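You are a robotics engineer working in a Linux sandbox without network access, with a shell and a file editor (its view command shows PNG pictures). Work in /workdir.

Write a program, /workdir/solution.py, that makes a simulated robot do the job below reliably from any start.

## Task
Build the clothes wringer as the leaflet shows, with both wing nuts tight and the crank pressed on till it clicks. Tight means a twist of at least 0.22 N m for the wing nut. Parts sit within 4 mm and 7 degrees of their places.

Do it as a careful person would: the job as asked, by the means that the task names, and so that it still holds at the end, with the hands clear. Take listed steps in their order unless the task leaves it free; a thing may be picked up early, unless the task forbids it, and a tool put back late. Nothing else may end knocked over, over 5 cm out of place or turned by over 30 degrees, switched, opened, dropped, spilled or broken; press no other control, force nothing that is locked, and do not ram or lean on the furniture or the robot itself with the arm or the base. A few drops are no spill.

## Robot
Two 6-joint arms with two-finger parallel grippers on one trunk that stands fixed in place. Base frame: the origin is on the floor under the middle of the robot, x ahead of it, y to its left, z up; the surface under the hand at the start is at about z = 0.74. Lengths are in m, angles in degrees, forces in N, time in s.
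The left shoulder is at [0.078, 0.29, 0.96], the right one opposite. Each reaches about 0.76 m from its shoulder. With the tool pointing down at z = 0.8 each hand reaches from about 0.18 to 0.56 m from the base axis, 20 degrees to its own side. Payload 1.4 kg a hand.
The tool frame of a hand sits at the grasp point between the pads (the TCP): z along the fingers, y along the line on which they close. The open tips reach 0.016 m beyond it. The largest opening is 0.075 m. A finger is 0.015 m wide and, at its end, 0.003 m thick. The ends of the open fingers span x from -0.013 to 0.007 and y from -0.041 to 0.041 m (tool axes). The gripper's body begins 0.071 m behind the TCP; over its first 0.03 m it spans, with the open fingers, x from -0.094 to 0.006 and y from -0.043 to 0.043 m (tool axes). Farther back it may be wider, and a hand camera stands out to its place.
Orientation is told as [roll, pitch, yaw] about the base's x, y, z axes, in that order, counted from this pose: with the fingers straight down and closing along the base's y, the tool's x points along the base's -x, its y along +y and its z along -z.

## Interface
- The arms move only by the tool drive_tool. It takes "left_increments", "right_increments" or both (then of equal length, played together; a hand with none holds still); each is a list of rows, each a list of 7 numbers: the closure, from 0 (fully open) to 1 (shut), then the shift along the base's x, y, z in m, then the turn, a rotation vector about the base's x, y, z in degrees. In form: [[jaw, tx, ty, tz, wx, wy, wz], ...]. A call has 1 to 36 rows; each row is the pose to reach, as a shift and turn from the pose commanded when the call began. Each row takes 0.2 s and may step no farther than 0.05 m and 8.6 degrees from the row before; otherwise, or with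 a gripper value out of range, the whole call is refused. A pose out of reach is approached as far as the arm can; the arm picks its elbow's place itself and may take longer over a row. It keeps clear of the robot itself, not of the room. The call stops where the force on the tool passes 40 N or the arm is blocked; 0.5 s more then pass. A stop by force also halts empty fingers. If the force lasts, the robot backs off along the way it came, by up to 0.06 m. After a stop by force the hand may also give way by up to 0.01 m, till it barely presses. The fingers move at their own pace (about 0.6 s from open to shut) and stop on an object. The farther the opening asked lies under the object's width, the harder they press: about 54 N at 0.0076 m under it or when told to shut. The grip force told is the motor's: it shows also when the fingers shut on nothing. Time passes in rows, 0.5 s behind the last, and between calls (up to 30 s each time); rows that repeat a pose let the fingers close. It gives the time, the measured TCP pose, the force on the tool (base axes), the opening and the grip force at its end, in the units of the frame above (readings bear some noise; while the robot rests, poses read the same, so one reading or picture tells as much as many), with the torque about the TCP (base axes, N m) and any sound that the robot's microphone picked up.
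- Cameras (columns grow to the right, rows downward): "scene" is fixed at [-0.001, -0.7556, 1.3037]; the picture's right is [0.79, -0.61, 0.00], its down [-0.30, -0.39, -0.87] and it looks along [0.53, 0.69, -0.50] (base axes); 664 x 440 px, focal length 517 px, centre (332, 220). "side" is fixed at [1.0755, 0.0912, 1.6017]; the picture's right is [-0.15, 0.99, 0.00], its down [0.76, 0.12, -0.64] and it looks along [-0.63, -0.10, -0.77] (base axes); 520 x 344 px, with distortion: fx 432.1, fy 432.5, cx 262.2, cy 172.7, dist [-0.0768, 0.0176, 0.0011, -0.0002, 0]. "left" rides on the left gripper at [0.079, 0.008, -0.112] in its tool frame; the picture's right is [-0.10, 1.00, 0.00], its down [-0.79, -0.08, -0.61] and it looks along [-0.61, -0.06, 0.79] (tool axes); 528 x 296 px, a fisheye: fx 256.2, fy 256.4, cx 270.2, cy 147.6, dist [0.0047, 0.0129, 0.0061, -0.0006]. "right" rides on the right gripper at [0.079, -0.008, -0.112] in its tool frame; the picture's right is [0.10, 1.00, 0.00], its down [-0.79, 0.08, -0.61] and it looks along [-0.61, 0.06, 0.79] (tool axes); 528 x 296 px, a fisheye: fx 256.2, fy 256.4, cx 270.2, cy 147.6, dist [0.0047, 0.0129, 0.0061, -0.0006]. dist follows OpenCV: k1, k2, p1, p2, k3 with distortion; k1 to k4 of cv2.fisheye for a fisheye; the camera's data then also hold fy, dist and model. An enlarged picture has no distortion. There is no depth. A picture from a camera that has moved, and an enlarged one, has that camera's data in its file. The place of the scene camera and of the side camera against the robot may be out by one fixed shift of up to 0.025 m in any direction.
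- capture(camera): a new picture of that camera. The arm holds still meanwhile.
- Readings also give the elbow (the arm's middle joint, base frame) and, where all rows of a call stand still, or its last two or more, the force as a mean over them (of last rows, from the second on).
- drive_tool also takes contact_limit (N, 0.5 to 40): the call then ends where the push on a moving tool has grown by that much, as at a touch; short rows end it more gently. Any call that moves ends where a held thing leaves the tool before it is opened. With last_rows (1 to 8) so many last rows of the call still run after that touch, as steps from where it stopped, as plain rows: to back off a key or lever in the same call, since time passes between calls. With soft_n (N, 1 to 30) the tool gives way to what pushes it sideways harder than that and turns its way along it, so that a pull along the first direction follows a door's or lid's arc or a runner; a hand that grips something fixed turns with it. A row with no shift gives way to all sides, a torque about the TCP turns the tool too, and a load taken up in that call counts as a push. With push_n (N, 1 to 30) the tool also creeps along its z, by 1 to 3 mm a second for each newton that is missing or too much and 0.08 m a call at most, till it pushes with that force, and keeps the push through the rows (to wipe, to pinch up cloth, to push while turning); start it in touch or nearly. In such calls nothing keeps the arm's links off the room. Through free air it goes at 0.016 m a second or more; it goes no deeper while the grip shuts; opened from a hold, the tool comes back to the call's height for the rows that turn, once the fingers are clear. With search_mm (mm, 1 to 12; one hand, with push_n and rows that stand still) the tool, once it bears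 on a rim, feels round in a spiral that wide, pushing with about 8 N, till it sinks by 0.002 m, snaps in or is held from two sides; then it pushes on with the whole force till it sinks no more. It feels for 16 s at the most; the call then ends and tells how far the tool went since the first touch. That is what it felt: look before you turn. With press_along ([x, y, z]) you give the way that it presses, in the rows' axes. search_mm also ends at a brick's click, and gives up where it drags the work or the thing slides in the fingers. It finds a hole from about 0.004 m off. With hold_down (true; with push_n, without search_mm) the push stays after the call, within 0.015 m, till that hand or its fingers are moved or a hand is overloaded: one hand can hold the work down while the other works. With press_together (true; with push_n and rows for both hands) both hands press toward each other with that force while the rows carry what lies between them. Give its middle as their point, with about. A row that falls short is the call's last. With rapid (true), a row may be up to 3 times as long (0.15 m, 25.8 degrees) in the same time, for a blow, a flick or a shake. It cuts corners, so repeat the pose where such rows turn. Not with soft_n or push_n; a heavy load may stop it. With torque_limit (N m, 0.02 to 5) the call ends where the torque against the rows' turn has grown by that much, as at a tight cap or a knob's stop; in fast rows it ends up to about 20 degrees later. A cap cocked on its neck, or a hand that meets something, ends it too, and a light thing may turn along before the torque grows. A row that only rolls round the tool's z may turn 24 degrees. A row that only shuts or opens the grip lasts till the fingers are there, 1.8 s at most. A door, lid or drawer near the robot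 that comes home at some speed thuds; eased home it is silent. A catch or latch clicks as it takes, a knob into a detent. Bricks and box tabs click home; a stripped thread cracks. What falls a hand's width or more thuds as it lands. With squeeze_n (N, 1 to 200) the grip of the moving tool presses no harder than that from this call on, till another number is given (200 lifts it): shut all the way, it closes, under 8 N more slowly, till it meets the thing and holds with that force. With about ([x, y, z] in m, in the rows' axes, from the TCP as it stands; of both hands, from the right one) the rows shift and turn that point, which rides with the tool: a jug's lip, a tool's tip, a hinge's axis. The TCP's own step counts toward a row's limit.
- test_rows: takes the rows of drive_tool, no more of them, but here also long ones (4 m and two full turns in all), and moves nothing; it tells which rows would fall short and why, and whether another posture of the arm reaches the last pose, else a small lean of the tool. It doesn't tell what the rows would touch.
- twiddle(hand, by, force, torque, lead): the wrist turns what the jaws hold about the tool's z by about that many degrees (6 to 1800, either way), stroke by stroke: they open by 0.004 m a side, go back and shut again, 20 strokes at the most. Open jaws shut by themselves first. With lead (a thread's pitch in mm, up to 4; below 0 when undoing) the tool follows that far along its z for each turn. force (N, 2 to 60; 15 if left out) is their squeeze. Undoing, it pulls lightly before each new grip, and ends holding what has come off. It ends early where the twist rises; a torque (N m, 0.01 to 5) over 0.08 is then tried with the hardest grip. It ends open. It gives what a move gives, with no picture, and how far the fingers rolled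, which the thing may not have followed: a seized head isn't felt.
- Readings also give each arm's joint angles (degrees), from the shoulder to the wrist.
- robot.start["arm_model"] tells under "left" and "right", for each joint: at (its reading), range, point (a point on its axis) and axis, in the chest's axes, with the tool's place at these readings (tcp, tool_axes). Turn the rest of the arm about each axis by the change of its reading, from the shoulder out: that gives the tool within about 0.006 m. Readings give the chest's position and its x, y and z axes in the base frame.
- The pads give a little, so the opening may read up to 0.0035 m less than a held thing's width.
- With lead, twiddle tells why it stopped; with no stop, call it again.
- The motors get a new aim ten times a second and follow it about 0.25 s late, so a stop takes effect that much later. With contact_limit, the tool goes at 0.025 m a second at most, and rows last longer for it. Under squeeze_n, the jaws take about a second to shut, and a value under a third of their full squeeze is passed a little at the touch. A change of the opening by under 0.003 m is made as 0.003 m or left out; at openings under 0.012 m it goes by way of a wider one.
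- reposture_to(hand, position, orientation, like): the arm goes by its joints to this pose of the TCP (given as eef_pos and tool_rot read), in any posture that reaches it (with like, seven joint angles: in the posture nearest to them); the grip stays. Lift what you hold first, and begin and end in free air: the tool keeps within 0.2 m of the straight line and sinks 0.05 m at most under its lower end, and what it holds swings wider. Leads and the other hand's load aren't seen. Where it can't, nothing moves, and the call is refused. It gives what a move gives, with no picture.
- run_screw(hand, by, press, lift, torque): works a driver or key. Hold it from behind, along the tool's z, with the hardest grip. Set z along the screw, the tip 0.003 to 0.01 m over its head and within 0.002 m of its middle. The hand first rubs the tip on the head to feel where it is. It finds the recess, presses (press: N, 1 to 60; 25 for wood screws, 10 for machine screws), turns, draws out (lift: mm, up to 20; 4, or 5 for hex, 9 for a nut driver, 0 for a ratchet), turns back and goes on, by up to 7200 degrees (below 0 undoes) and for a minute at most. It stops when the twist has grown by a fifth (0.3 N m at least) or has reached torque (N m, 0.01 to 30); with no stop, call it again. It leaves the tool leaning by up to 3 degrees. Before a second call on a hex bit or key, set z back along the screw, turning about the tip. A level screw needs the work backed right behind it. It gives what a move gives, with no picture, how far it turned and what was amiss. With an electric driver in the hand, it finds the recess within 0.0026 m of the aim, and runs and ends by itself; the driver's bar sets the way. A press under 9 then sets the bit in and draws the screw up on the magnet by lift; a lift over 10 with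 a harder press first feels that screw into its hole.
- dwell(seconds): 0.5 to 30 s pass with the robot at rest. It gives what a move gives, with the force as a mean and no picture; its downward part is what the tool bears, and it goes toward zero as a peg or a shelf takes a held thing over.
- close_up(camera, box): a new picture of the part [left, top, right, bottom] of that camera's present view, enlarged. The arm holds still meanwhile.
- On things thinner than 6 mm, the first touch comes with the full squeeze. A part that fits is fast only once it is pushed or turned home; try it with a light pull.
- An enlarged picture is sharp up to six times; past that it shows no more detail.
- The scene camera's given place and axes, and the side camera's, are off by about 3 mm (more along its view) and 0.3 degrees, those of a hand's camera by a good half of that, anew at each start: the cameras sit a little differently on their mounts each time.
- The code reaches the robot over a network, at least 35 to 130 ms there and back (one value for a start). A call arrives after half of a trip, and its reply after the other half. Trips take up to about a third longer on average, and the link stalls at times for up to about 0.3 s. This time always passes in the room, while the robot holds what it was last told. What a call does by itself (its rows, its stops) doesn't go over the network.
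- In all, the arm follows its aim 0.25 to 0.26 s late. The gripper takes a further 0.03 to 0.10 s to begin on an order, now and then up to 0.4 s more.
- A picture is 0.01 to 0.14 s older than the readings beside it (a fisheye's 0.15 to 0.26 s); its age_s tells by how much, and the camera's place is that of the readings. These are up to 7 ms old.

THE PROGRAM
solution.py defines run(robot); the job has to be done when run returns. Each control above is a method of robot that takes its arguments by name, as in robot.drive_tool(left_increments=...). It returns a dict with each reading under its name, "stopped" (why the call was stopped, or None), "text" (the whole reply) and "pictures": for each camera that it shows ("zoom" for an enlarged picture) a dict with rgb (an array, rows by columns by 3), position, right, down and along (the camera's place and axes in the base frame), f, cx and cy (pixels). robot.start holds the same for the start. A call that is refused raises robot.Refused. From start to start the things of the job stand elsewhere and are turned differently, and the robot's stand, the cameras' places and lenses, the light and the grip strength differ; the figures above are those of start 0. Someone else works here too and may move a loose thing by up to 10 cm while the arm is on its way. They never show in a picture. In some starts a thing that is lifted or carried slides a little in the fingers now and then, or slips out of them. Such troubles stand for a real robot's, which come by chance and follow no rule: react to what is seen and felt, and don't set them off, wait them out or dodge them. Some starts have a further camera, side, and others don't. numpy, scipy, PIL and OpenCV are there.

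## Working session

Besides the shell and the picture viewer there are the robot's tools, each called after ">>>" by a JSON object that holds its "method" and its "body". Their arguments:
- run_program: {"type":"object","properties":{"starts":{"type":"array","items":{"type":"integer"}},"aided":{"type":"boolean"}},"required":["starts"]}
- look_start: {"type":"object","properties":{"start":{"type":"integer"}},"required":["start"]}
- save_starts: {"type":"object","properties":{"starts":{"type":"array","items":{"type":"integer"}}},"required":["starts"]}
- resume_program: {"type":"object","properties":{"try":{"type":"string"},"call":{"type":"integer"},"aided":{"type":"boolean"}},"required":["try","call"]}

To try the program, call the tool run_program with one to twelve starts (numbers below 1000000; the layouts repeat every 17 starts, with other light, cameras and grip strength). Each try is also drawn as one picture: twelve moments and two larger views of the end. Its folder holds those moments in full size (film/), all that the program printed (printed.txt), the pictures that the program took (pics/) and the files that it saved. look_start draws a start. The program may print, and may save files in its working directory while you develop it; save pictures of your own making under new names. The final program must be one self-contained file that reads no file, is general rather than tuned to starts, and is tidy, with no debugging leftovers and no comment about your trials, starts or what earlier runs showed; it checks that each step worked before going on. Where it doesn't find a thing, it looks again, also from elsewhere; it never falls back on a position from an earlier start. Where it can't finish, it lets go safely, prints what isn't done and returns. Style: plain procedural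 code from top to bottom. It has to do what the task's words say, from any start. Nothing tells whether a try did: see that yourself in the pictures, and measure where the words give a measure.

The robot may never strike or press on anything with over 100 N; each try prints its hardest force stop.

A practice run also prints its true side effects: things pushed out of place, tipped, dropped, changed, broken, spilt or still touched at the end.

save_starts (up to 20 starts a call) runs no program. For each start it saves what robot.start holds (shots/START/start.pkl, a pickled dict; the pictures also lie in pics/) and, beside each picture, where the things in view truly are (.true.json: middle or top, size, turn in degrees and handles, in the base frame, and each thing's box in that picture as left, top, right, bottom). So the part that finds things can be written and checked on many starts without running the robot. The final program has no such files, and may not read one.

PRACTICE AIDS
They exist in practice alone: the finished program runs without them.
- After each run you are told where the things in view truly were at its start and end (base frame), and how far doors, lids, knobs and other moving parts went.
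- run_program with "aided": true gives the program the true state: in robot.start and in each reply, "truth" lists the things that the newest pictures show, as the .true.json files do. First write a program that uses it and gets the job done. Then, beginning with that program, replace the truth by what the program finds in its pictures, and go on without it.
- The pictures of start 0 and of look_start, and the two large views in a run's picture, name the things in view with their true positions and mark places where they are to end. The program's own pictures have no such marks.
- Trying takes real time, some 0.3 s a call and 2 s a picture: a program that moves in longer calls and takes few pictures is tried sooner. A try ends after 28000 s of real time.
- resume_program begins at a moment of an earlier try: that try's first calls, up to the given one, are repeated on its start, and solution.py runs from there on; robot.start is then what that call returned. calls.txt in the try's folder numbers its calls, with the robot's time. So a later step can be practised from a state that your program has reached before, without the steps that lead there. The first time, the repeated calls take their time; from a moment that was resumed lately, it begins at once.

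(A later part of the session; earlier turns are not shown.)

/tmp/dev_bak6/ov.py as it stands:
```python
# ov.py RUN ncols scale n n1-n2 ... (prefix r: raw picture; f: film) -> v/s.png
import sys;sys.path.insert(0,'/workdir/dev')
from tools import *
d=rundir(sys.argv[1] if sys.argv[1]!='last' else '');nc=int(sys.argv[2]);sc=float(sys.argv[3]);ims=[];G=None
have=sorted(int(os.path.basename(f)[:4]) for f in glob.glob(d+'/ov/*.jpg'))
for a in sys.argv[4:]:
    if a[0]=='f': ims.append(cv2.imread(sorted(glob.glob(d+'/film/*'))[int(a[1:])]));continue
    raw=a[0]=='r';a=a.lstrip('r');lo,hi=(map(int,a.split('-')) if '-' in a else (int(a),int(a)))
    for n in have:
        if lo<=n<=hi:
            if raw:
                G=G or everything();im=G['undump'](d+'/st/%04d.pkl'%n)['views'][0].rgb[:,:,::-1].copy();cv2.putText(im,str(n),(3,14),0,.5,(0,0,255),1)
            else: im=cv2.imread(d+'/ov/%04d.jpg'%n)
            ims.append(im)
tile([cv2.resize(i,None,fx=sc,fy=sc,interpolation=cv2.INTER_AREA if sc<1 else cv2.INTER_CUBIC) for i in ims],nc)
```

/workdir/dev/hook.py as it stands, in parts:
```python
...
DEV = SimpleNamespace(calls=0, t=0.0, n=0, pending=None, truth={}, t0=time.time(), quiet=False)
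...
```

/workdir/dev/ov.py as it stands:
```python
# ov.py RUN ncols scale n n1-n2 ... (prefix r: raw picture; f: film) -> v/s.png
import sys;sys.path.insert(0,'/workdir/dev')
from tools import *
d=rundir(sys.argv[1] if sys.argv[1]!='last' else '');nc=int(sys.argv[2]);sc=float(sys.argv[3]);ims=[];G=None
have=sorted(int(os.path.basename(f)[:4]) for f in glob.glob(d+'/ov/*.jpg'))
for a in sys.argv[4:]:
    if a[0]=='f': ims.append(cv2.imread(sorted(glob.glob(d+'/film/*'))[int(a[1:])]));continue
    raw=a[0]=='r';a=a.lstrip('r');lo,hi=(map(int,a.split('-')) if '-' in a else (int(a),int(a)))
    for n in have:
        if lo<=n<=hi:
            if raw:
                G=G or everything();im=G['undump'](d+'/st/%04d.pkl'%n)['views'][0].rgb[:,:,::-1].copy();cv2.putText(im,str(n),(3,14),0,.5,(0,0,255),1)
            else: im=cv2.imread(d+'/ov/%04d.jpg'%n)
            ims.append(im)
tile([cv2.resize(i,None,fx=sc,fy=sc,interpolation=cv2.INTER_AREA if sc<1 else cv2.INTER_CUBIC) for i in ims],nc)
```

```bash
cd /workdir; cat src/90_fitting.py src/95_job.py; cat dev/hook*.py dev/build.py
```

```text
# ---------------------------------------------------------------- fitting parts into their seats

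FASTENERS = {'wing nut': 7 * MM, 'crank': 10 * MM}


def site_points(seat, level):
    """The seat's sites with the part at that distance from its place."""
    return apply(cell.frame.pose, apply(seat.place, seat.sites) - level * seat.way)


def across(seat, vectors):
    """The two components, in the frame's axes, that lie across the seat's way."""
    return np.delete(vectors, np.abs(seat.way).argmax(), axis=-1)


def vagueness(seat, spread):
    """How large a spread of a site's place is against the seat's aim."""
    axes = cell.frame.pose[:3, :3]
    return (np.sqrt(across(seat, np.diag(axes.T @ spread[:3, :3] @ axes))) / seat.aim).max()


def post_watcher(arm, thing, seat, level, last):
    """Brings the other hand's camera to where it tells most of how the part lies to its seat.

    That hand keeps out of the way of the working hand, which is bound for its last pose. Tells whether it got there.
    """
    watcher, points, screens = other_arm(arm), site_points(seat, level), arm_bodies(arm)
    sides = directions((40, 60, 78), 180 - watcher.side * np.arange(-60, 121, 15))
    avoid = [body for tool in (last, last @ pose(-0.06 * Z), shifted(last, 0.06 * Z)) for body in arm_bodies(arm, tool, 0.06)]
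    for distance in np.array([0.22, 0.29]) + 0.4 * np.ptp(points[:, 1]):
        costs = np.zeros(len(sides))
        for point in points:
            belief = inverse(doubt_against_frame(thing, point) + spread_of(0.7 * MM, 0.3))
            for number, side in enumerate(sides):
                blur = sum(blur_from(points.mean(0) + distance * side, point, body, screens) for body in (cell.frame, thing))
                costs[number] += 25 * np.log(vagueness(seat, inverse(belief + inverse(blur)))) / len(points)
        if look_from(watcher, points.mean(0), distance, sides, costs, avoid):
            return True
    return False


def measure(cameras, thing, seat, level, radius=0.06):
    """Looks at the frame and the part at the seat's sites. Returns the kinds of those that were seen."""
    points = site_points(seat, level)
    seen = set()
    for camera in cameras:
        eye = apply(true_pose(camera), camera.mount[:3, 3])
        screens = bodies_of([cell.frame]) + [body for arm in cell.arms for body in arm_bodies(arm)[:3]]
        shown = [point for point in points if in_lens(camera, point)[1]
                 and screened(screens, eye, point + block((-15, 15), (-15, 15), (5, 20)) * MM).mean() < 0.8]
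        close = shown and radius < 0.1 and seat.kind != 'drip pan'
        for point, reach in [(point, radius) for point in shown] if close else [(points.mean(0), 0.2)]:
            view = snap(camera, point, reach)
            seen |= {body.kind for body, least in ((cell.frame, 6), (thing, 3)) if observe(view, body, least)}
    return seen


def part_at(seat, level):
    """The pose that is aimed at for the part at that distance from its place."""
    return cell.frame.pose @ shifted(seat.goal, seat.aside - level * seat.way)


def offsets(thing, seat, level):
    """How far the part's sites lie from where they are aimed at for a level, in the frame's axes."""
    symmetry = min(symmetries(thing.kind), key=lambda symmetry: gap(seat.place @ symmetry, seat.goal)[1])
    sites = apply(inverse(symmetry), seat.sites)
    return (apply(place_of(thing), sites) - apply(part_at(seat, level), sites)) @ cell.frame.pose[:3, :3]


def level_of(thing, seat):
    """How far the part's hindmost site has still to go."""
    return (-offsets(thing, seat, 0) @ seat.way).max()


def line_up(arm, thing, seat, cameras, level):
    for _ in range(6):
        settle(arm, part_at(seat, level) @ inverse(thing.pose), cell.frame.pose[:3, :3] @ seat.way)
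        if thing.kind not in measure(cameras, thing, seat, level):
            check_hold(arm, thing)
        if (np.abs(across(seat, offsets(thing, seat, level))) < seat.aim).all():
            break


def ease_in(arm, thing, seat, cameras, level):
    """Moves the part on to a level, a large one with a second push if it lags. Tells whether its guides have taken it."""
    way = cell.frame.pose[:3, :3] @ seat.way
    for _ in range(1 + (thing.kind in LARGE_PARTS and thing.kind != 'crank')):
        drive(arm, [shifted(arm.command, (level_of(thing, seat) - level) * way)] * 3, 0.002)
        measure(cameras, thing, seat, level)
        if level_of(thing, seat) < level + 2 * MM:
            break
    if thing.kind == 'wing nut':
        return start_thread(arm, seat, part_at(seat, seat.height) @ inverse(thing.pose))
    if thing.kind == 'crank':
        return slide_on(arm, thing, seat, cameras)
    return level_of(thing, seat) < max(seat.mouth - 4 * MM, level + 2 * MM)


def slide_on(arm, crank, seat, cameras):
    """Pushes the held crank lightly along the shaft. Tells whether it got so far that it will hang there."""
    for force in (1.5, 3, 4.5, 6):
        if level_of(crank, seat) < seat.height:
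            break
        arm.thrusts = [(crank.pose[:3, 3], force * cell.frame.pose[:3, 1])]
        drive(arm, [arm.command] * 3, 0.003)
        measure(cameras, crank, seat, seat.height)
    relax(arm)
    return level_of(crank, seat) < seat.height + 3 * MM


def lower(arm, distance):
    """Lowers a held part between its guides in short stretches, until it has gone so far or sticks."""
    start = true_pose(arm)
    for depth in np.linspace(0, distance, int(distance / 0.02) + 2)[1:]:
        target = shifted(start, -depth * Z)
        if work(arm, [target] * 2, 0.007) or gap(true_pose(arm), target)[0] > 0.008:
            return relax(arm)


def insert(arm, thing, seat):
    """Lines the held part up before its seat, eases it in as far as the height of its release and lets go.

    If it lands on its guides instead, it is lifted and tried again, aimed a little aside.
    """
    def tool(level):
        return part_at(seat, level) @ inverse(thing.pose)

    park(other_arm(arm))
    seat.aside, hover, entered = np.zeros(3), seat.mouth + 4 * MM, max(seat.height, seat.mouth - 0.01)
    arm.tried.append(tool(seat.height))
    travel(arm, tool(hover + 0.014))
    check_hold(arm, thing)
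    seen = measure([arm], thing, seat, hover + 0.014)
    cameras = [other_arm(arm)] * post_watcher(arm, thing, seat, hover + 0.014, tool(seat.height)) + [arm]
    for radius in (0.2, 0.06):
        seen |= measure(cameras[:-1], thing, seat, hover + 0.014, radius)
    if 'frame' not in seen:
        raise RuntimeError('the frame is not seen where it was')
    for attempt in range(5):
        line_up(arm, thing, seat, cameras, hover)
        if ease_in(arm, thing, seat, cameras, entered):
            break
        miss = offsets(thing, seat, hover).mean(0) * (1 - np.abs(seat.way))
        seat.aside = rot(seat.way, 120) @ seat.aside if attempt else -seat.aim.mean() * unit(miss)
        glide(arm, shifted(true_pose(arm), -0.015 * cell.frame.pose[:3, :3] @ seat.way), pace=0.005)
        check_hold(arm, thing)
    else:
        raise RuntimeError(f'the {thing.kind} does not go in')
    seat.aside = np.zeros(3)
    if seat.height < entered and thing.kind != 'crank':
        lower(arm, np.clip(level_of(thing, seat), entered - 5 * MM, entered + 3 * MM) - seat.height)
    if thing.borne > 2:
        thing.borne = 0.0
        drive(arm, [arm.command] * 2, 0.004)
    hand_over(thing, cell.frame)
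    if thing.kind in FASTENERS:
        seat.goal = pose(seat.place[:3, 3], thing.pose[:3, :3])
    else:
        thing.pose = seat.goal = min(seat.place @ symmetries(thing.kind), key=lambda place: gap(place, seat.goal)[1])
    seat.part = thing
    let_go(arm, thing.width)
    check_seat(seat, cameras)


def sits(seat, cameras):
    """Whether the cameras show the part in its seat; a fastener need only be started."""
    thing, rest = seat.part, FASTENERS.get(seat.kind, 0)
    thing.pose = shifted(seat.goal, -rest / 2 * seat.way)
    doubt = 1.5 * MM + np.abs(seat.way) * rest / 3
    if thing.kind == 'wing nut':
        seen = any([look_at_nut(camera, thing, doubt) for camera in cameras])
    else:
        take_up(thing, doubt, 1.5)
        seen = thing.kind in measure(cameras, thing, seat, rest / 2)
    upright = 'roller' in thing.kind or rest or abs(thing.pose[2, 2]) > np.cos(np.radians(6))
    shift = apply(thing.pose, thing.model.centre) - apply(seat.goal, thing.model.centre) if not rest else offsets(thing, seat, 0)[0]
    return (seen and upright and -3 * MM < level_of(thing, seat) < rest + 2.5 * MM
            and np.linalg.norm(across(seat, shift)) < 3.8 * MM and np.abs(across(seat, offsets(thing, seat, 0))).max() < 6 * MM)


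def check_seat(seat, cameras):
    """Makes sure that the part sits, if need be by looks from elsewhere. If it doesn't, it is a loose part again."""
    def evidence(level):
        thing.pose = shifted(seat.goal, -level * seat.way)
        take_up(thing, 4 * MM, min(8, 0.4 / thing.model.size))
        return sum(fit_in(view, thing, cell.doubt).evidence for view in views)

    if cameras and sits(seat, cameras):
        return
    thing, points, views = seat.part, site_points(seat, 0), []
    arm = cell.arms[int(seat.place[1, 3] < 0)]
    thing.pose = shifted(seat.goal, -seat.mouth * seat.way)
    park(other_arm(arm))
    for leans, bearing in (((50, 60, 40), 65), ((35, 25, 45), 15)):
        if look_from(arm, points.mean(0), 0.24 + 0.4 * np.ptp(points[:, 1]), directions(leans, 180 - arm.side * (bearing + np.array([0, -20, 20])))):
            views.append(snap(arm, site_points(seat, seat.mouth / 2).mean(0), thing.model.size + seat.mouth / 2 + 0.03))
            observe(views[-1], cell.frame, 6)
            if sits(seat, [arm]):
                return
    evidence(max(np.arange(0, seat.mouth + 0.012, 0.008), key=evidence))
    seat.part = None
    if not sum(observe(view, thing, 8) for view in views):
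        lose(thing, 'is not in its seat')
    hand_over(thing, None)
    raise RuntimeError(f'the {thing.kind} sits amiss')


# ---------------------------------------------------------------- the job

MOST_TROUBLES = 7
MOST_STEPS = 30


def held_things():
    return [thing for arm in cell.arms for thing in held_by(arm)]


def advance(seat):
    """Takes the next step toward filling a seat."""
    if seat.part is not None:
        if seat.kind == 'wing nut':
            tighten(seat)
        if seat.kind == 'crank':
            press_crank(seat)
        seat.done = True
    elif held_things():
        carry_on(held_things()[0], seat)
    elif lacking(seat.kind):
        search(cell.last_seen)
    else:
        if seat.kind == 'crank':
            find_shaft(seat)
        loose = [thing for thing in held_by(None) if thing.kind == seat.kind]
        on_frame = [thing for thing in loose if middle_of(thing)[2] > cell.table + 0.06]
        pick_up(*choose_pick(on_frame or loose, seat))


def recover(seat):
    """After a trouble, finds out how things stand. A part that keeps giving trouble is laid down, to be taken anew."""
    for arm in cell.arms:
        relax(arm)
        for thing in held_by(arm):
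            check_hold(arm, thing)
            if seat.troubles % 3 == 0:
                put_away(arm, thing)
        if not held_by(arm) and room_along(arm, [arm.joints])[0] < 0.01:
            let_go(arm, arm.width)
    regain_frame()
    if seat.part is not None:
        check_seat(seat, [])


def fill(seat):
    """Fills a seat step by step, and goes on from where things are if a step goes wrong."""
    step = advance
    for arm in cell.arms:
        arm.tried = []
    for _ in range(MOST_STEPS):
        try:
            step(seat)
            step = advance
        except cell.mishaps as trouble:
            print(f'{seat.kind}: {trouble}')
            seat.troubles, step = seat.troubles + 1, recover
        if seat.done or seat.troubles > MOST_TROUBLES:
            break
    if not seat.done:
        raise RuntimeError(f'the {seat.kind} could not be fitted')


def clear_hand(arm):
    relax(arm)
    for thing in held_by(arm):
        put_away(arm, thing)
    park(arm)


def run(robot):
    set_up(robot)
    cell.seats = leaflet_seats()
    try:
        find_frame()
        survey()
        for seat in cell.seats:
            fill(seat)
    except cell.mishaps as trouble:
        print(f'Giving up: {trouble}')
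    for arm in cell.arms:
        try:
            clear_hand(arm)
        except cell.mishaps as trouble:
            print(f'The {arm.name} hand is not clear: {trouble}')
    undone = [seat.kind for seat in cell.seats if not seat.done]
    print('Not done: ' + ', '.join(undone) if undone else 'The wringer is built.')


# ================= DEV HOOK (not part of the final program)
import sys, os, pickle, time, io, json, traceback
np.set_printoptions(suppress=True, precision=2, linewidth=200)
DEV = SimpleNamespace(calls=0, t=0.0, n=0, pending=None, truth={}, t0=time.time(), quiet=False)
_NAMED = {id(m): k for k, m in {**MODELS, 'FRAME': FRAME, 'HAND': HAND, 'CAMERA': CAMERA, 'STAND': STAND, 'WRIST': WRIST, 'FOREARM': FOREARM, 'LEAFLET': LEAFLET, 'F1': FINGERS[1], 'F-1': FINGERS[-1]}.items()}
_BYNAME = {**MODELS, 'FRAME': FRAME, 'HAND': HAND, 'CAMERA': CAMERA, 'STAND': STAND, 'WRIST': WRIST, 'FOREARM': FOREARM, 'LEAFLET': LEAFLET, 'F1': FINGERS[1], 'F-1': FINGERS[-1]}
class _P(pickle.Pickler):
    def persistent_id(self, o):
        if o is vars(cell).get('mishaps'): return 'none'
        if isinstance(o, Proxy): return 'robot'
        if isinstance(o, np.ndarray) and o.ndim == 3 and o.dtype == np.float32: return 'none'
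        if isinstance(o, np.ndarray) and o.shape == (296, 528, 3): return 'lens'
        return _NAMED.get(id(o))
class _U(pickle.Unpickler):
    def persistent_load(self, k): return np.zeros((296, 528, 3), np.uint8) if k == 'lens' else _BYNAME.get(k)
def dump(o, f):
    with open(f, 'wb') as h: _P(h).dump(o)
def undump(f): return _U(open(f, 'rb')).load()
def restore(f):
    d = undump(f); vars(cell).clear(); vars(cell).update(d['cell']); vars(cell).pop('mishaps', None)
    for a in cell.arms: vars(a).setdefault('tried', []); vars(a).setdefault('thrusts', []); vars(a).setdefault('sent', a.command)
    for t in cell.things: vars(t).setdefault('borne', 0.0); vars(t).setdefault('home', t.pose); vars(t).setdefault('spins', np.zeros(12))
    vars(cell).setdefault('sounds', ''); vars(cell).setdefault('mishaps', (RuntimeError, ValueError, IndexError))
    vars(cell).setdefault('last_seen', np.array([.35, 0, .76]))
    for v in d.get('views', []):
        v.tones = cv2.GaussianBlur(np.log(v.rgb.astype(np.float32) + 25), (0, 0), 0.7); v.responses = {}
    return d
def fresh_seats():
    old = cell.seats; cell.seats = leaflet_seats()
    for a, b in zip(old, cell.seats): vars(b).update({k: v for k, v in vars(a).items() if k in ('part', 'done', 'goal', 'height', 'aside')})
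def log(*a): print(f'[{DEV.calls} {DEV.t:.0f}s]', *a)
def mm(v): return np.round(np.asarray(v) * 1e3, 1)
def rel(a, b):
    s, w = difference(a, b); return f'{mm(s)} {np.round(w, 1)}'
class Proxy:
    def __init__(s, r): s.r = r; s.start = r.start; s.Refused = r.Refused
    def __getattr__(s, name):
        def f(**k):
            r = getattr(s.r, name)(**k); DEV.calls += 1; DEV.t = r.get('time_s', DEV.t); DEV.reply = r
            if r.get('truth'): DEV.truth = r['truth']
            if r.get('stopped'): log('STOPPED', r['stopped'])
            for line in r.get('text', '').split('\n'):
                if any(w in line.lower() for w in ('sound', 'heard', 'click', 'thud', 'crack', 'out of reach')): log('SOUND', line[:200])
            return r
        return f
def draw(view, bodies, text=''):
    im = view.rgb[:, :, ::-1].copy()
    for k, (m, p) in enumerate(bodies):
        i = visible_edges(view, m, p, [b for j, b in enumerate(bodies) if j != k], most=700)
        for u, v in project(view, apply(p, m.points[i])): cv2.circle(im, (int(u * 16), int(v * 16)), 10, ((0, 255, 255), (255, 0, 255), (255, 255, 0), (0, 255, 0))[k % 4], -1, cv2.LINE_AA, 4)
    cv2.putText(im, text, (3, im.shape[0] - 6), 0, .5, (0, 0, 255), 1)
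    return im
def flush_view():
    if DEV.pending is not None:
        n, view = DEV.pending; DEV.pending = None
        cv2.imwrite(f'ov/{n:04d}.jpg', draw(view, bodies_of(cell.things), f'{n} {view.arm.name}'), [1, 88])
def _wrap(name, before=None, after=None):
    if name not in globals(): return
    f = globals()[name]
    def g(*a, **k):
        if before: before(*a, **k)
        r = f(*a, **k)
        if after: after(r, *a, **k)
        return r
    globals()[name] = g
def _snapped(view, *a, **k):
    DEV.pending = (DEV.calls, view); dump(dict(cell=vars(cell), views=[view]), f'st/{DEV.calls:04d}.pkl')
def _fitted(fit, view, thing, *a, **k):
    if not DEV.quiet: log(' fit', view.arm.name[0], thing.kind, f'{fit.score:.2f} n{fit.count:.0f} x{fit.twist @ fit.weight @ fit.twist:.0f} e{fit.evidence:.0f}' + ('' if fit.doubt is cell.doubt else ' BOLD'), mm(fit.twist[:3]), np.round(np.degrees(fit.twist[3:]), 1))
def checkpoint(tag):
    flush_view(); dump(dict(cell=vars(cell), calls=DEV.calls), f'st/ck{DEV.calls:04d}.pkl'); log('== CK', tag, f'wall {time.time() - DEV.t0:.0f} cpu {time.process_time():.0f}')
def hooks():
    _wrap('snap', lambda *a, **k: flush_view(), _snapped)
    _wrap('drive', lambda *a, **k: flush_view())
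    _wrap('fit_in', None, _fitted)
    _wrap('settle', None, lambda r, arm, target, *a, **k: log(' settle', arm.name[0], rel(true_pose(arm), target)))
    if 'more_hooks' in globals(): more_hooks()
_run = globals().get('run')
def run(robot):
    sys.stdout = open('out.txt', 'w', buffering=1); os.makedirs('ov', exist_ok=True); os.makedirs('st', exist_ok=True)
    hooks(); robot = Proxy(robot)
    try:
        if RESUME:
            d = restore(RESUME); cell.robot = robot; cell.mishaps += (robot.Refused,); fresh_seats(); DEV.calls = d.get('calls') or int(RESUME[-8:-4])
        globals().get('experiment', _run)(robot)
    except Exception:
        traceback.print_exc(file=sys.stdout)
    flush_view(); log('END', f'wall {time.time() - DEV.t0:.0f} cpu {time.process_time():.0f}')
def say(T):
    z=T[:3,2];return f'tilt{np.degrees(np.arccos(-z[2])):.0f} yaw{np.degrees(np.arctan2(z[1],z[0])):.0f}'
def inF(T): return mm(apply(inverse(cell.frame.pose),T if T.shape==(3,) else T[:3,3]))
def tilt_of(thing,seat):
    return np.round(min((difference(inverse(cell.frame.pose)@place_of(thing),seat.place@y)[1] for y in symmetries(thing.kind)),key=np.linalg.norm),1)
def vs_truth(thing):
    T=DEV.truth if isinstance(DEV.truth,list) else DEV.truth.get('things',[])
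    C=[np.array(t['centre']) for t in T if t['name'].split()[-1]==thing.kind.split()[-1]];F=[np.array(t['centre']) for t in T if 'frame' in t['name']]
    if F: DEV.F=F[0]
    if not C or not hasattr(DEV,'F'): return ''
    m=middle_of(thing)-middle_of(cell.frame)+DEV.F;return 'err'+str(mm(min((m-c for c in C),key=np.linalg.norm)))
def more_hooks():
    _wrap('take',lambda arm,thing,grip:log('TAKE',arm.name[0],thing.kind,inF(middle_of(thing)),f'w{grip.widths[0]*1e3:.0f}',say(place_of(thing)@grip.poses[0]),mm(apply(grip.poses[0],PAD_SPOT))),
          lambda r,arm,thing,grip:log(' took',f'{arm.width*1e3:.1f}',vs_truth(thing),rel(inverse(thing.pose),grip.poses[0])) if r else log(' REPLAN'))
    _wrap('set_down',lambda arm,thing,place:log('SETDOWN',inF(place),say(place@inverse(thing.pose))))
    _wrap('pass_on',lambda arm,thing,place,grip:log('PASS',mm(place[:3,3]),difference(place,np.eye(4))[1],say(place@inverse(thing.pose))))
    _wrap('insert',lambda arm,thing,seat:log('INSERT',arm.name[0],thing.kind,mm(seat.place[:3,3]),f'h{seat.height*1e3:.0f}',say(cell.frame.pose@seat.goal@inverse(thing.pose))),
          lambda r,arm,thing,seat,*a:log(' ended at',mm(thing.pose[:3,3]),difference(thing.pose,np.eye(4))[1]))
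    _wrap('measure',None,lambda r,cams,thing,seat,level,*a:cams and log(' M',''.join(c.name[0] for c in cams),'' if thing.kind in r else 'UNSEEN','' if 'frame' in r else 'NOFRAME',f'L{level*1e3:.0f}',inF(place_of(thing)),tilt_of(thing,seat),'v',np.round([vagueness(seat,doubt_against_frame(thing,p)) for p in site_points(seat,level)],1),vs_truth(thing),'F',np.round(thing.holder.force) if thing.holder in cell.arms else ''))
    _wrap('survey',None,lambda r:(log('survey lacks',[k for k in SMALL_PARTS+LARGE_PARTS+('parts board',) if lacking(k)]),checkpoint('survey')))
    _wrap('fill',None,lambda r,seat:checkpoint(seat.kind))
    _wrap('swing',None,lambda r,arm,nut,h,**k:arm.opening==0 and log('  swing',round(h),round(heading_of(arm),1),mm(arm.width),arm.force,arm.torque))
    _wrap('stroke',lambda arm,nut,end:log(' STROKE',mm(nut.pose[:3,3]),round(yaw_of(place_of(nut))),rel(true_pose(arm),swing_pose(nut,heading_of(arm))),round(heading_of(arm))))
    _wrap('sits',None,lambda r,seat,cams:log(' sits',r,mm(offsets(seat.part,seat,0)).tolist()))
    _wrap('push',None,lambda r,arm,f:log('  push',arm.name[0],np.round(np.linalg.norm(f)),inF(apply(true_pose(arm),FINGERTIPS)),arm.force))
    _wrap('touch',None,lambda r,arm,*a:log('TOUCH',arm.name[0],say(true_pose(arm)),inF(apply(true_pose(arm),FINGERTIPS))))
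    for name in ('search','recover','put_away','find_shaft'): _wrap(name,lambda *a,name=name:log(name.upper()))
    _wrap('drive',None,_driven)
    _wrap('route',None,lambda r,arm,goal,worst=0:r is None and worst>1000 and dump(dict(cell=vars(cell),goal=goal,arm=arm),('st' if os.path.isdir('st') else '/tmp')+f'/noway{DEV.calls:04d}.pkl'))
    _wrap('start_thread',None,lambda r,arm,*a:log(' caught',r,arm.force,arm.torque))
def _driven(r,arm,commands,*a,**k):
    if os.path.isdir('st') and not r:
        caller=[f.name for f in traceback.extract_stack(limit=7) if f.name in('settle','follow')]
        if caller and len(commands)>2:
            with open('sag.txt','a') as h: print(caller[-1],arm.side,sum(t.borne for t in held_by(arm)),*np.round(np.r_[arm.joints,joints_for(arm,arm.command),arm.play,arm.sag],3),file=h)
import sys,glob
# usage: build.py final | [experiment.py] [resume-checkpoint]
src=''.join(open(f).read() for f in sorted(glob.glob('/workdir/src/*.py')))
args=sys.argv[1:]
if args!=['final']:
    src+=open('/workdir/dev/hook.py').read()+open('/workdir/dev/hook2.py').read()
    ck=[a for a in args if ':' in a];R=None
    if ck:
        run,n=ck[0].split(':');R=glob.glob('/workdir/runs/%s*/st/*%04d.pkl'%(run,int(n)));R=sorted(R)[-1];print(R)
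    src+=f'RESUME={R!r}\n'
    for a in args:
        if a.endswith('.py'): src+=open('/workdir/dev/'+a).read()
compile(src,'solution.py','exec');open('/workdir/solution.py','w').write(src)
```

```bash
cd /workdir; cat dev/sub.py dev/lg.sh dev/fk.py dev/dry.sh; python3 - <<'E'
import re
s=open('dev/hook.py').read()
s=s.replace("            if r.get('truth'): DEV.truth","            if DEV.t > TIME_CAP: raise TimeUp()\n            if r.get('truth'): DEV.truth")
s=s.replace("class Proxy:","TIME_CAP = 2700\nclass TimeUp(Exception): pass\nclass Proxy:")
open('dev/hook.py','w').write(s)
E
dev/lg.sh 042_start36 " settle | fit " | awk -F'[][ ]' '$2>=1130 && $2<=1240' | cut -c1-170
```

```text
import glob
def sub(p,*pairs):
    p=glob.glob('/workdir/src/'+p+'*')[0] if '/' not in p else p
    s=open(p).read()
    for a,b in pairs:
        assert s.count(a)==1,(a,s.count(a))
        s=s.replace(a,b)
    open(p,'w').write(s)
def redef(p,name,new):
    """replace top-level def name by new text"""
    import re
    p=glob.glob('/workdir/src/'+p+'*')[0];s=open(p).read()
    m=re.search(r'^(@cache\n)?def '+name+r'\(.*?(?=^\n\n\S|\Z)',s,re.S|re.M);assert m,name
    open(p,'w').write(s[:m.start()]+new.strip('\n')+'\n'+s[m.end():])
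#!/bin/bash
# lg.sh [run] [pattern to drop]
d=$(ls -d /workdir/runs/${1}* | tail -1); echo $d; grep -v -E '^\s+(~|\^|r = f|File "solution.py", line [0-9]+, in (g|run|experiment)$|globals)' $d/out.txt | grep -v -E "${2:-XXXX}" | sed -E 's/ +/ /g; s/\[ /[/g; s/ \]/]/g; s/File "solution.py", //'
# fk.py RUN TAG [n] : dry run of n seats from the last checkpoint with that tag
import sys;sys.path.insert(0,'/workdir/dev')
from fake import *
def ck(run,tag,k=-1):
    d=rundir(run);n=[int(l[1:].split()[0]) for l in open(d+'/out.txt') if '== CK '+tag in l][k];return d+'/st/ck%04d.pkl'%n
if __name__=='__main__':
  for run in sys.argv[3:]:
    print('---',run);restore(ck(run,sys.argv[1]));fresh_seats();DEV.calls=DEV.t=0
    for seat in [s for s in cell.seats if not s.done][:int(sys.argv[2])]:
        try: g['fill'](seat)
        except Exception: traceback.print_exc(limit=-1,file=sys.stdout);dump(dict(cell=vars(cell)),'/tmp/fail.pkl');break
#!/bin/bash
# dry.sh a b S1 S2 : dry runs of two layouts
export OMP_NUM_THREADS=1 OPENBLAS_NUM_THREADS=1; a=$1; b=$2; shift; shift
for s in "$@"; do python3 -u /workdir/dev/fake.py $s $a $b > /tmp/f$s.txt 2>&1 & done; wait
for s in "$@"; do echo "--- $s"; grep -v -E " M | settle|took|ended|sits|push|==" /tmp/f$s.txt | cut -c1-120 | sed -E 's/ +/ /g; s/\[ /[/g'; tail -1 /tmp/f$s.txt; done
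[1131 2362s] swing -28 -27.2 34.9 [-6.3 -3.8 0.9] [0. -0.06 0.09]
[1134 2367s] STROKE [19.8 -126.4 198.3] 58 [-1.1 2. 0.6] [0. -0.2 0.1] 61
[1136 2373s] swing -28 -27.5 2.7 [-3.6 -3.3 0.2] [-0.17 -0.07 0.05]
[1140 2380s] STROKE [19.6 -126.5 198.] -27 [0.7 0.5 0.6] [-0. -0.4 0.1] 66
[1142 2385s] STOPPED stopped in row 13 (right hand): the torque grew by the amount asked; the commanded pose is now the measured one
[1142 2385s] swing -28 -12.7 34.9 [0.9 2.1 1.9] [0.07 0.04 -0.07]
[1143 2386s] swing -20 -17.9 34.9 [-3.1 -4.8 0.1] [-0.08 -0.03 0.48]
[1147 2391s] == CK wing nut wall 4093 cpu 813
[1148 2400s] TAKE l feed board [-64.9 375.2 24.2] w46 tilt50 yaw-1 [0. 0. 7.]
[1156 2410s] took 45.1 [0. 0.5 -0.1] [0.2 0. 0.]
[1158 2412s] PASS [296.9 -1.8 885.9] [-11.78 43.95 28.43] tilt63 yaw-91
[1160 2419s] TAKE r feed board [-303.3 -50.7 150.5] w10 tilt70 yaw98 [-13. -131. 5.]
[1169 2431s] took 9.7 [-1. -0.2 0.] [0. 0. -0.1]
[1174 2439s] INSERT r feed board [56.5 0. 97.] h9 tilt87 yaw59
[1176 2446s] M r L32 [64. -1.3 125.3] [0.5 7.2 -3.1] v [2.5 1.3] F [4. 0. -3.]
[1179 2453s] M l L32 [59. -0.8 125.8] [0.3 6.9 -1.5] v [0.6 0.9] F [3. 1. -3.]
[1181 2453s] M l L32 [60. 0.5 125.8] [0.5 6.5 -1.] v [0.5 0.5] F [3. 1. -3.]
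[1185 2457s] M lr L19 [58.3 0. 121.5] [0.4 5.1 0.2] v [0.5 0.5] F [-3. -1. 2.]
[1189 2461s] M lr L19 [56.8 0.3 116.9] [-0.1 5.7 -0.] v [0.5 0.4] F [-2. -1. 1.]
[1193 2464s] M lr L9 [55.8 1.5 112.] [-0. 5. 0.3] v [0.5 0.4] F [-7. -1. 3.]
[1197 2467s] M lr L9 [55.8 2.6 111.6] [0.2 3.8 0.7] v [0.5 0.4] F [-4. -0. 3.]
[1202 2473s] M lr L19 [57.9 -1.2 119.3] [0. 6.4 -0.1] v [0.5 0.5] F [-2. -1. 1.]
[1206 2477s] M lr L19 [57.2 -1.4 117.9] [0.2 5.9 0.1] v [0.5 0.4] F [-3. -1. 1.]
[1210 2481s] M lr L9 [56. -0.7 107.7] [0.1 5.4 0.3] v [0.5 0.4] F [-4. -0. 2.]
[1215 2486s] M lr L0 [61. -1. 94.3] [-1.4 0.6 -0.8] v [4.2 2.] F 
[1215 2486s] sits False [[6.2, -1.0, -5.8], [2.9, -0.9, 0.3]]
[1219 2497s] M l UNSEEN NOFRAME L0 [56.5 0. 97.] [-0. -0. -0.] v [3.6 3.6] F 
[1219 2497s] sits False [[0.0, 0.0, 0.0], [0.0, 0.0, 0.0]]
[1222 2500s] M l UNSEEN L0 [56.5 0. 97.] [0. -0. 0.] v [3.6 3.6] F 
[1222 2500s] sits False [[0.0, 0.0, 0.0], [0.0, 0.0, 0.0]]
[1222 2500s] RECOVER
[1226 2507s] SEARCH
```

```bash
cd /workdir; dev/lg.sh 042_start36 | awk -F'[][ ]' '$2>=1210 && $2<=1226' | cut -c1-170; ls runs/042_start36/ov | awk -F. '$1>=1207 && $1<=1226' | tr '\n' ' '; python3 dev/ov.py 042_start36 4 0.7 1209-1226
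```

```text
[1210 2481s] fit r frame 0.66 n135 x6 e31 [1. 0.5 -0.5] [-0.1 0. 0.3]
[1210 2481s] fit r feed board 0.71 n56 x0 e16 [0.1 -0.1 -0.1] [-0. 0.2 -0.]
[1210 2481s] M lr L9 [56. -0.7 107.7] [0.1 5.4 0.3] v [0.5 0.4] F [-4. -0. 2.]
[1213 2486s] fit l frame 0.62 n113 x7 e20 [-0. 0.9 1.5] [0.1 0.3 -0.2]
[1213 2486s] fit l frame 0.62 n113 x8 e19 BOLD [0. 1.4 1.8] [0.1 0.3 -0.3]
[1213 2486s] fit l feed board 0.83 n232 x1 e94 [-0.6 -1.1 -0.6] [-0.2 -0.1 0.2]
[1214 2486s] fit l frame 0.73 n102 x2 e31 [0.1 -0.4 -0.7] [0.1 0. -0.1]
[1214 2486s] fit l feed board 0.89 n175 x0 e83 [-0.1 0.3 -0.2] [0.1 -0. -0.]
[1215 2486s] fit r frame 0.74 n120 x5 e37 [1.5 0.3 -0.3] [-0.2 0.1 0.3]
[1215 2486s] fit r feed board 0.78 n95 x31 e24 [-2.2 3.7 0.2] [-0.4 0.9 0.]
[1215 2486s] fit r feed board 0.89 n100 x2 e47 BOLD [4. 0.4 0.3] [-1.2 0.7 -1.4]
[1215 2486s] M lr L0 [61. -1. 94.3] [-1.4 0.6 -0.8] v [4.2 2.] F 
[1215 2486s] sits False [[6.2, -1.0, -5.8], [2.9, -0.9, 0.3]]
[1218 2497s] fit l frame 0.73 n68 x2 e21 [-0.7 -0.8 -1.1] [-0.2 -0.2 0.1]
[1219 2497s] fit l frame 0.00 n0 x0 e-0 [0. 0. 0.] [0. 0. 0.]
[1219 2497s] fit l feed board 0.00 n0 x0 e-0 [0. 0. 0.] [0. 0. 0.]
[1219 2497s] M l UNSEEN NOFRAME L0 [56.5 0. 97.] [-0. -0. -0.] v [3.6 3.6] F 
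[1219 2497s] sits False [[0.0, 0.0, 0.0], [0.0, 0.0, 0.0]]
[1221 2500s] fit l frame 0.69 n74 x4 e19 [0.8 -0.6 0.2] [0.2 -0.4 -0.5]
[1222 2500s] fit l frame 0.78 n41 x0 e15 [-0. 0.4 -0.3] [0. 0. 0.]
[1222 2500s] fit l feed board 0.00 n0 x0 e-0 [0. 0. 0.] [0. 0. 0.]
[1222 2500s] M l UNSEEN L0 [56.5 0. 97.] [0. -0. 0.] v [3.6 3.6] F 
[1222 2500s] sits False [[0.0, 0.0, 0.0], [0.0, 0.0, 0.0]]
[1222 2500s] fit l feed board 0.88 n2 x16 e-5 [-17.9 -12.3 -2.6] [-0. 0. 0.4]
[1222 2500s] fit l feed board 0.00 n0 x0 e-0 [0. 0. 0.] [0. 0. 0.]
[1222 2500s] fit l feed board 0.46 n24 x77 e-25 [28.5 8.8 1.2] [-2.9 12.3 1.7]
[1222 2500s] fit l feed board 0.00 n0 x0 e-0 [0. 0. 0.] [0. 0. 0.]
[1222 2500s] fit l feed board 0.94 n3 x14 e-3 [-1.5 -16.8 21.9] [-1.3 5.4 1.9]
[1222 2500s] fit l feed board 0.00 n0 x0 e-0 [0. 0. 0.] [0. 0. 0.]
[1222 2500s] fit l feed board 0.69 n54 x36 e2 [-14.5 -9.7 36.3] [4.7 -5.5 5.2]
[1222 2500s] fit l feed board 0.00 n0 x0 e-0 [0. 0. 0.] [0. 0. 0.]
[1222 2500s] fit l feed board 0.69 n54 x36 e2 [-14.5 -9.7 36.3] [4.7 -5.5 5.2]
[1222 2500s] fit l feed board 0.00 n0 x0 e-0 [0. 0. 0.] [0. 0. 0.]
[1222 2500s] fit l feed board 0.69 n54 x36 e2 [-14.5 -9.7 36.3] [4.7 -5.5 5.2]
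[1222 2500s] fit l feed board 0.69 n8 x10 e-1 BOLD [9. -18. -2.8] [-4.9 0.4 -7.9]
[1222 2500s] fit l feed board 0.00 n0 x0 e-0 [0. 0. 0.] [0. 0. 0.]
[1222 2500s] RECOVER
[1226 2507s] fit l frame 0.70 n82 x0 e23 [0.2 -0.3 -0.4] [0. 0.2 0.1]
[1226 2507s] SEARCH
1208.jpg 1209.jpg 1210.jpg 1213.jpg 1214.jpg 1215.jpg 1218.jpg 1219.jpg 1221.jpg 1222.jpg 1226.jpg 
```

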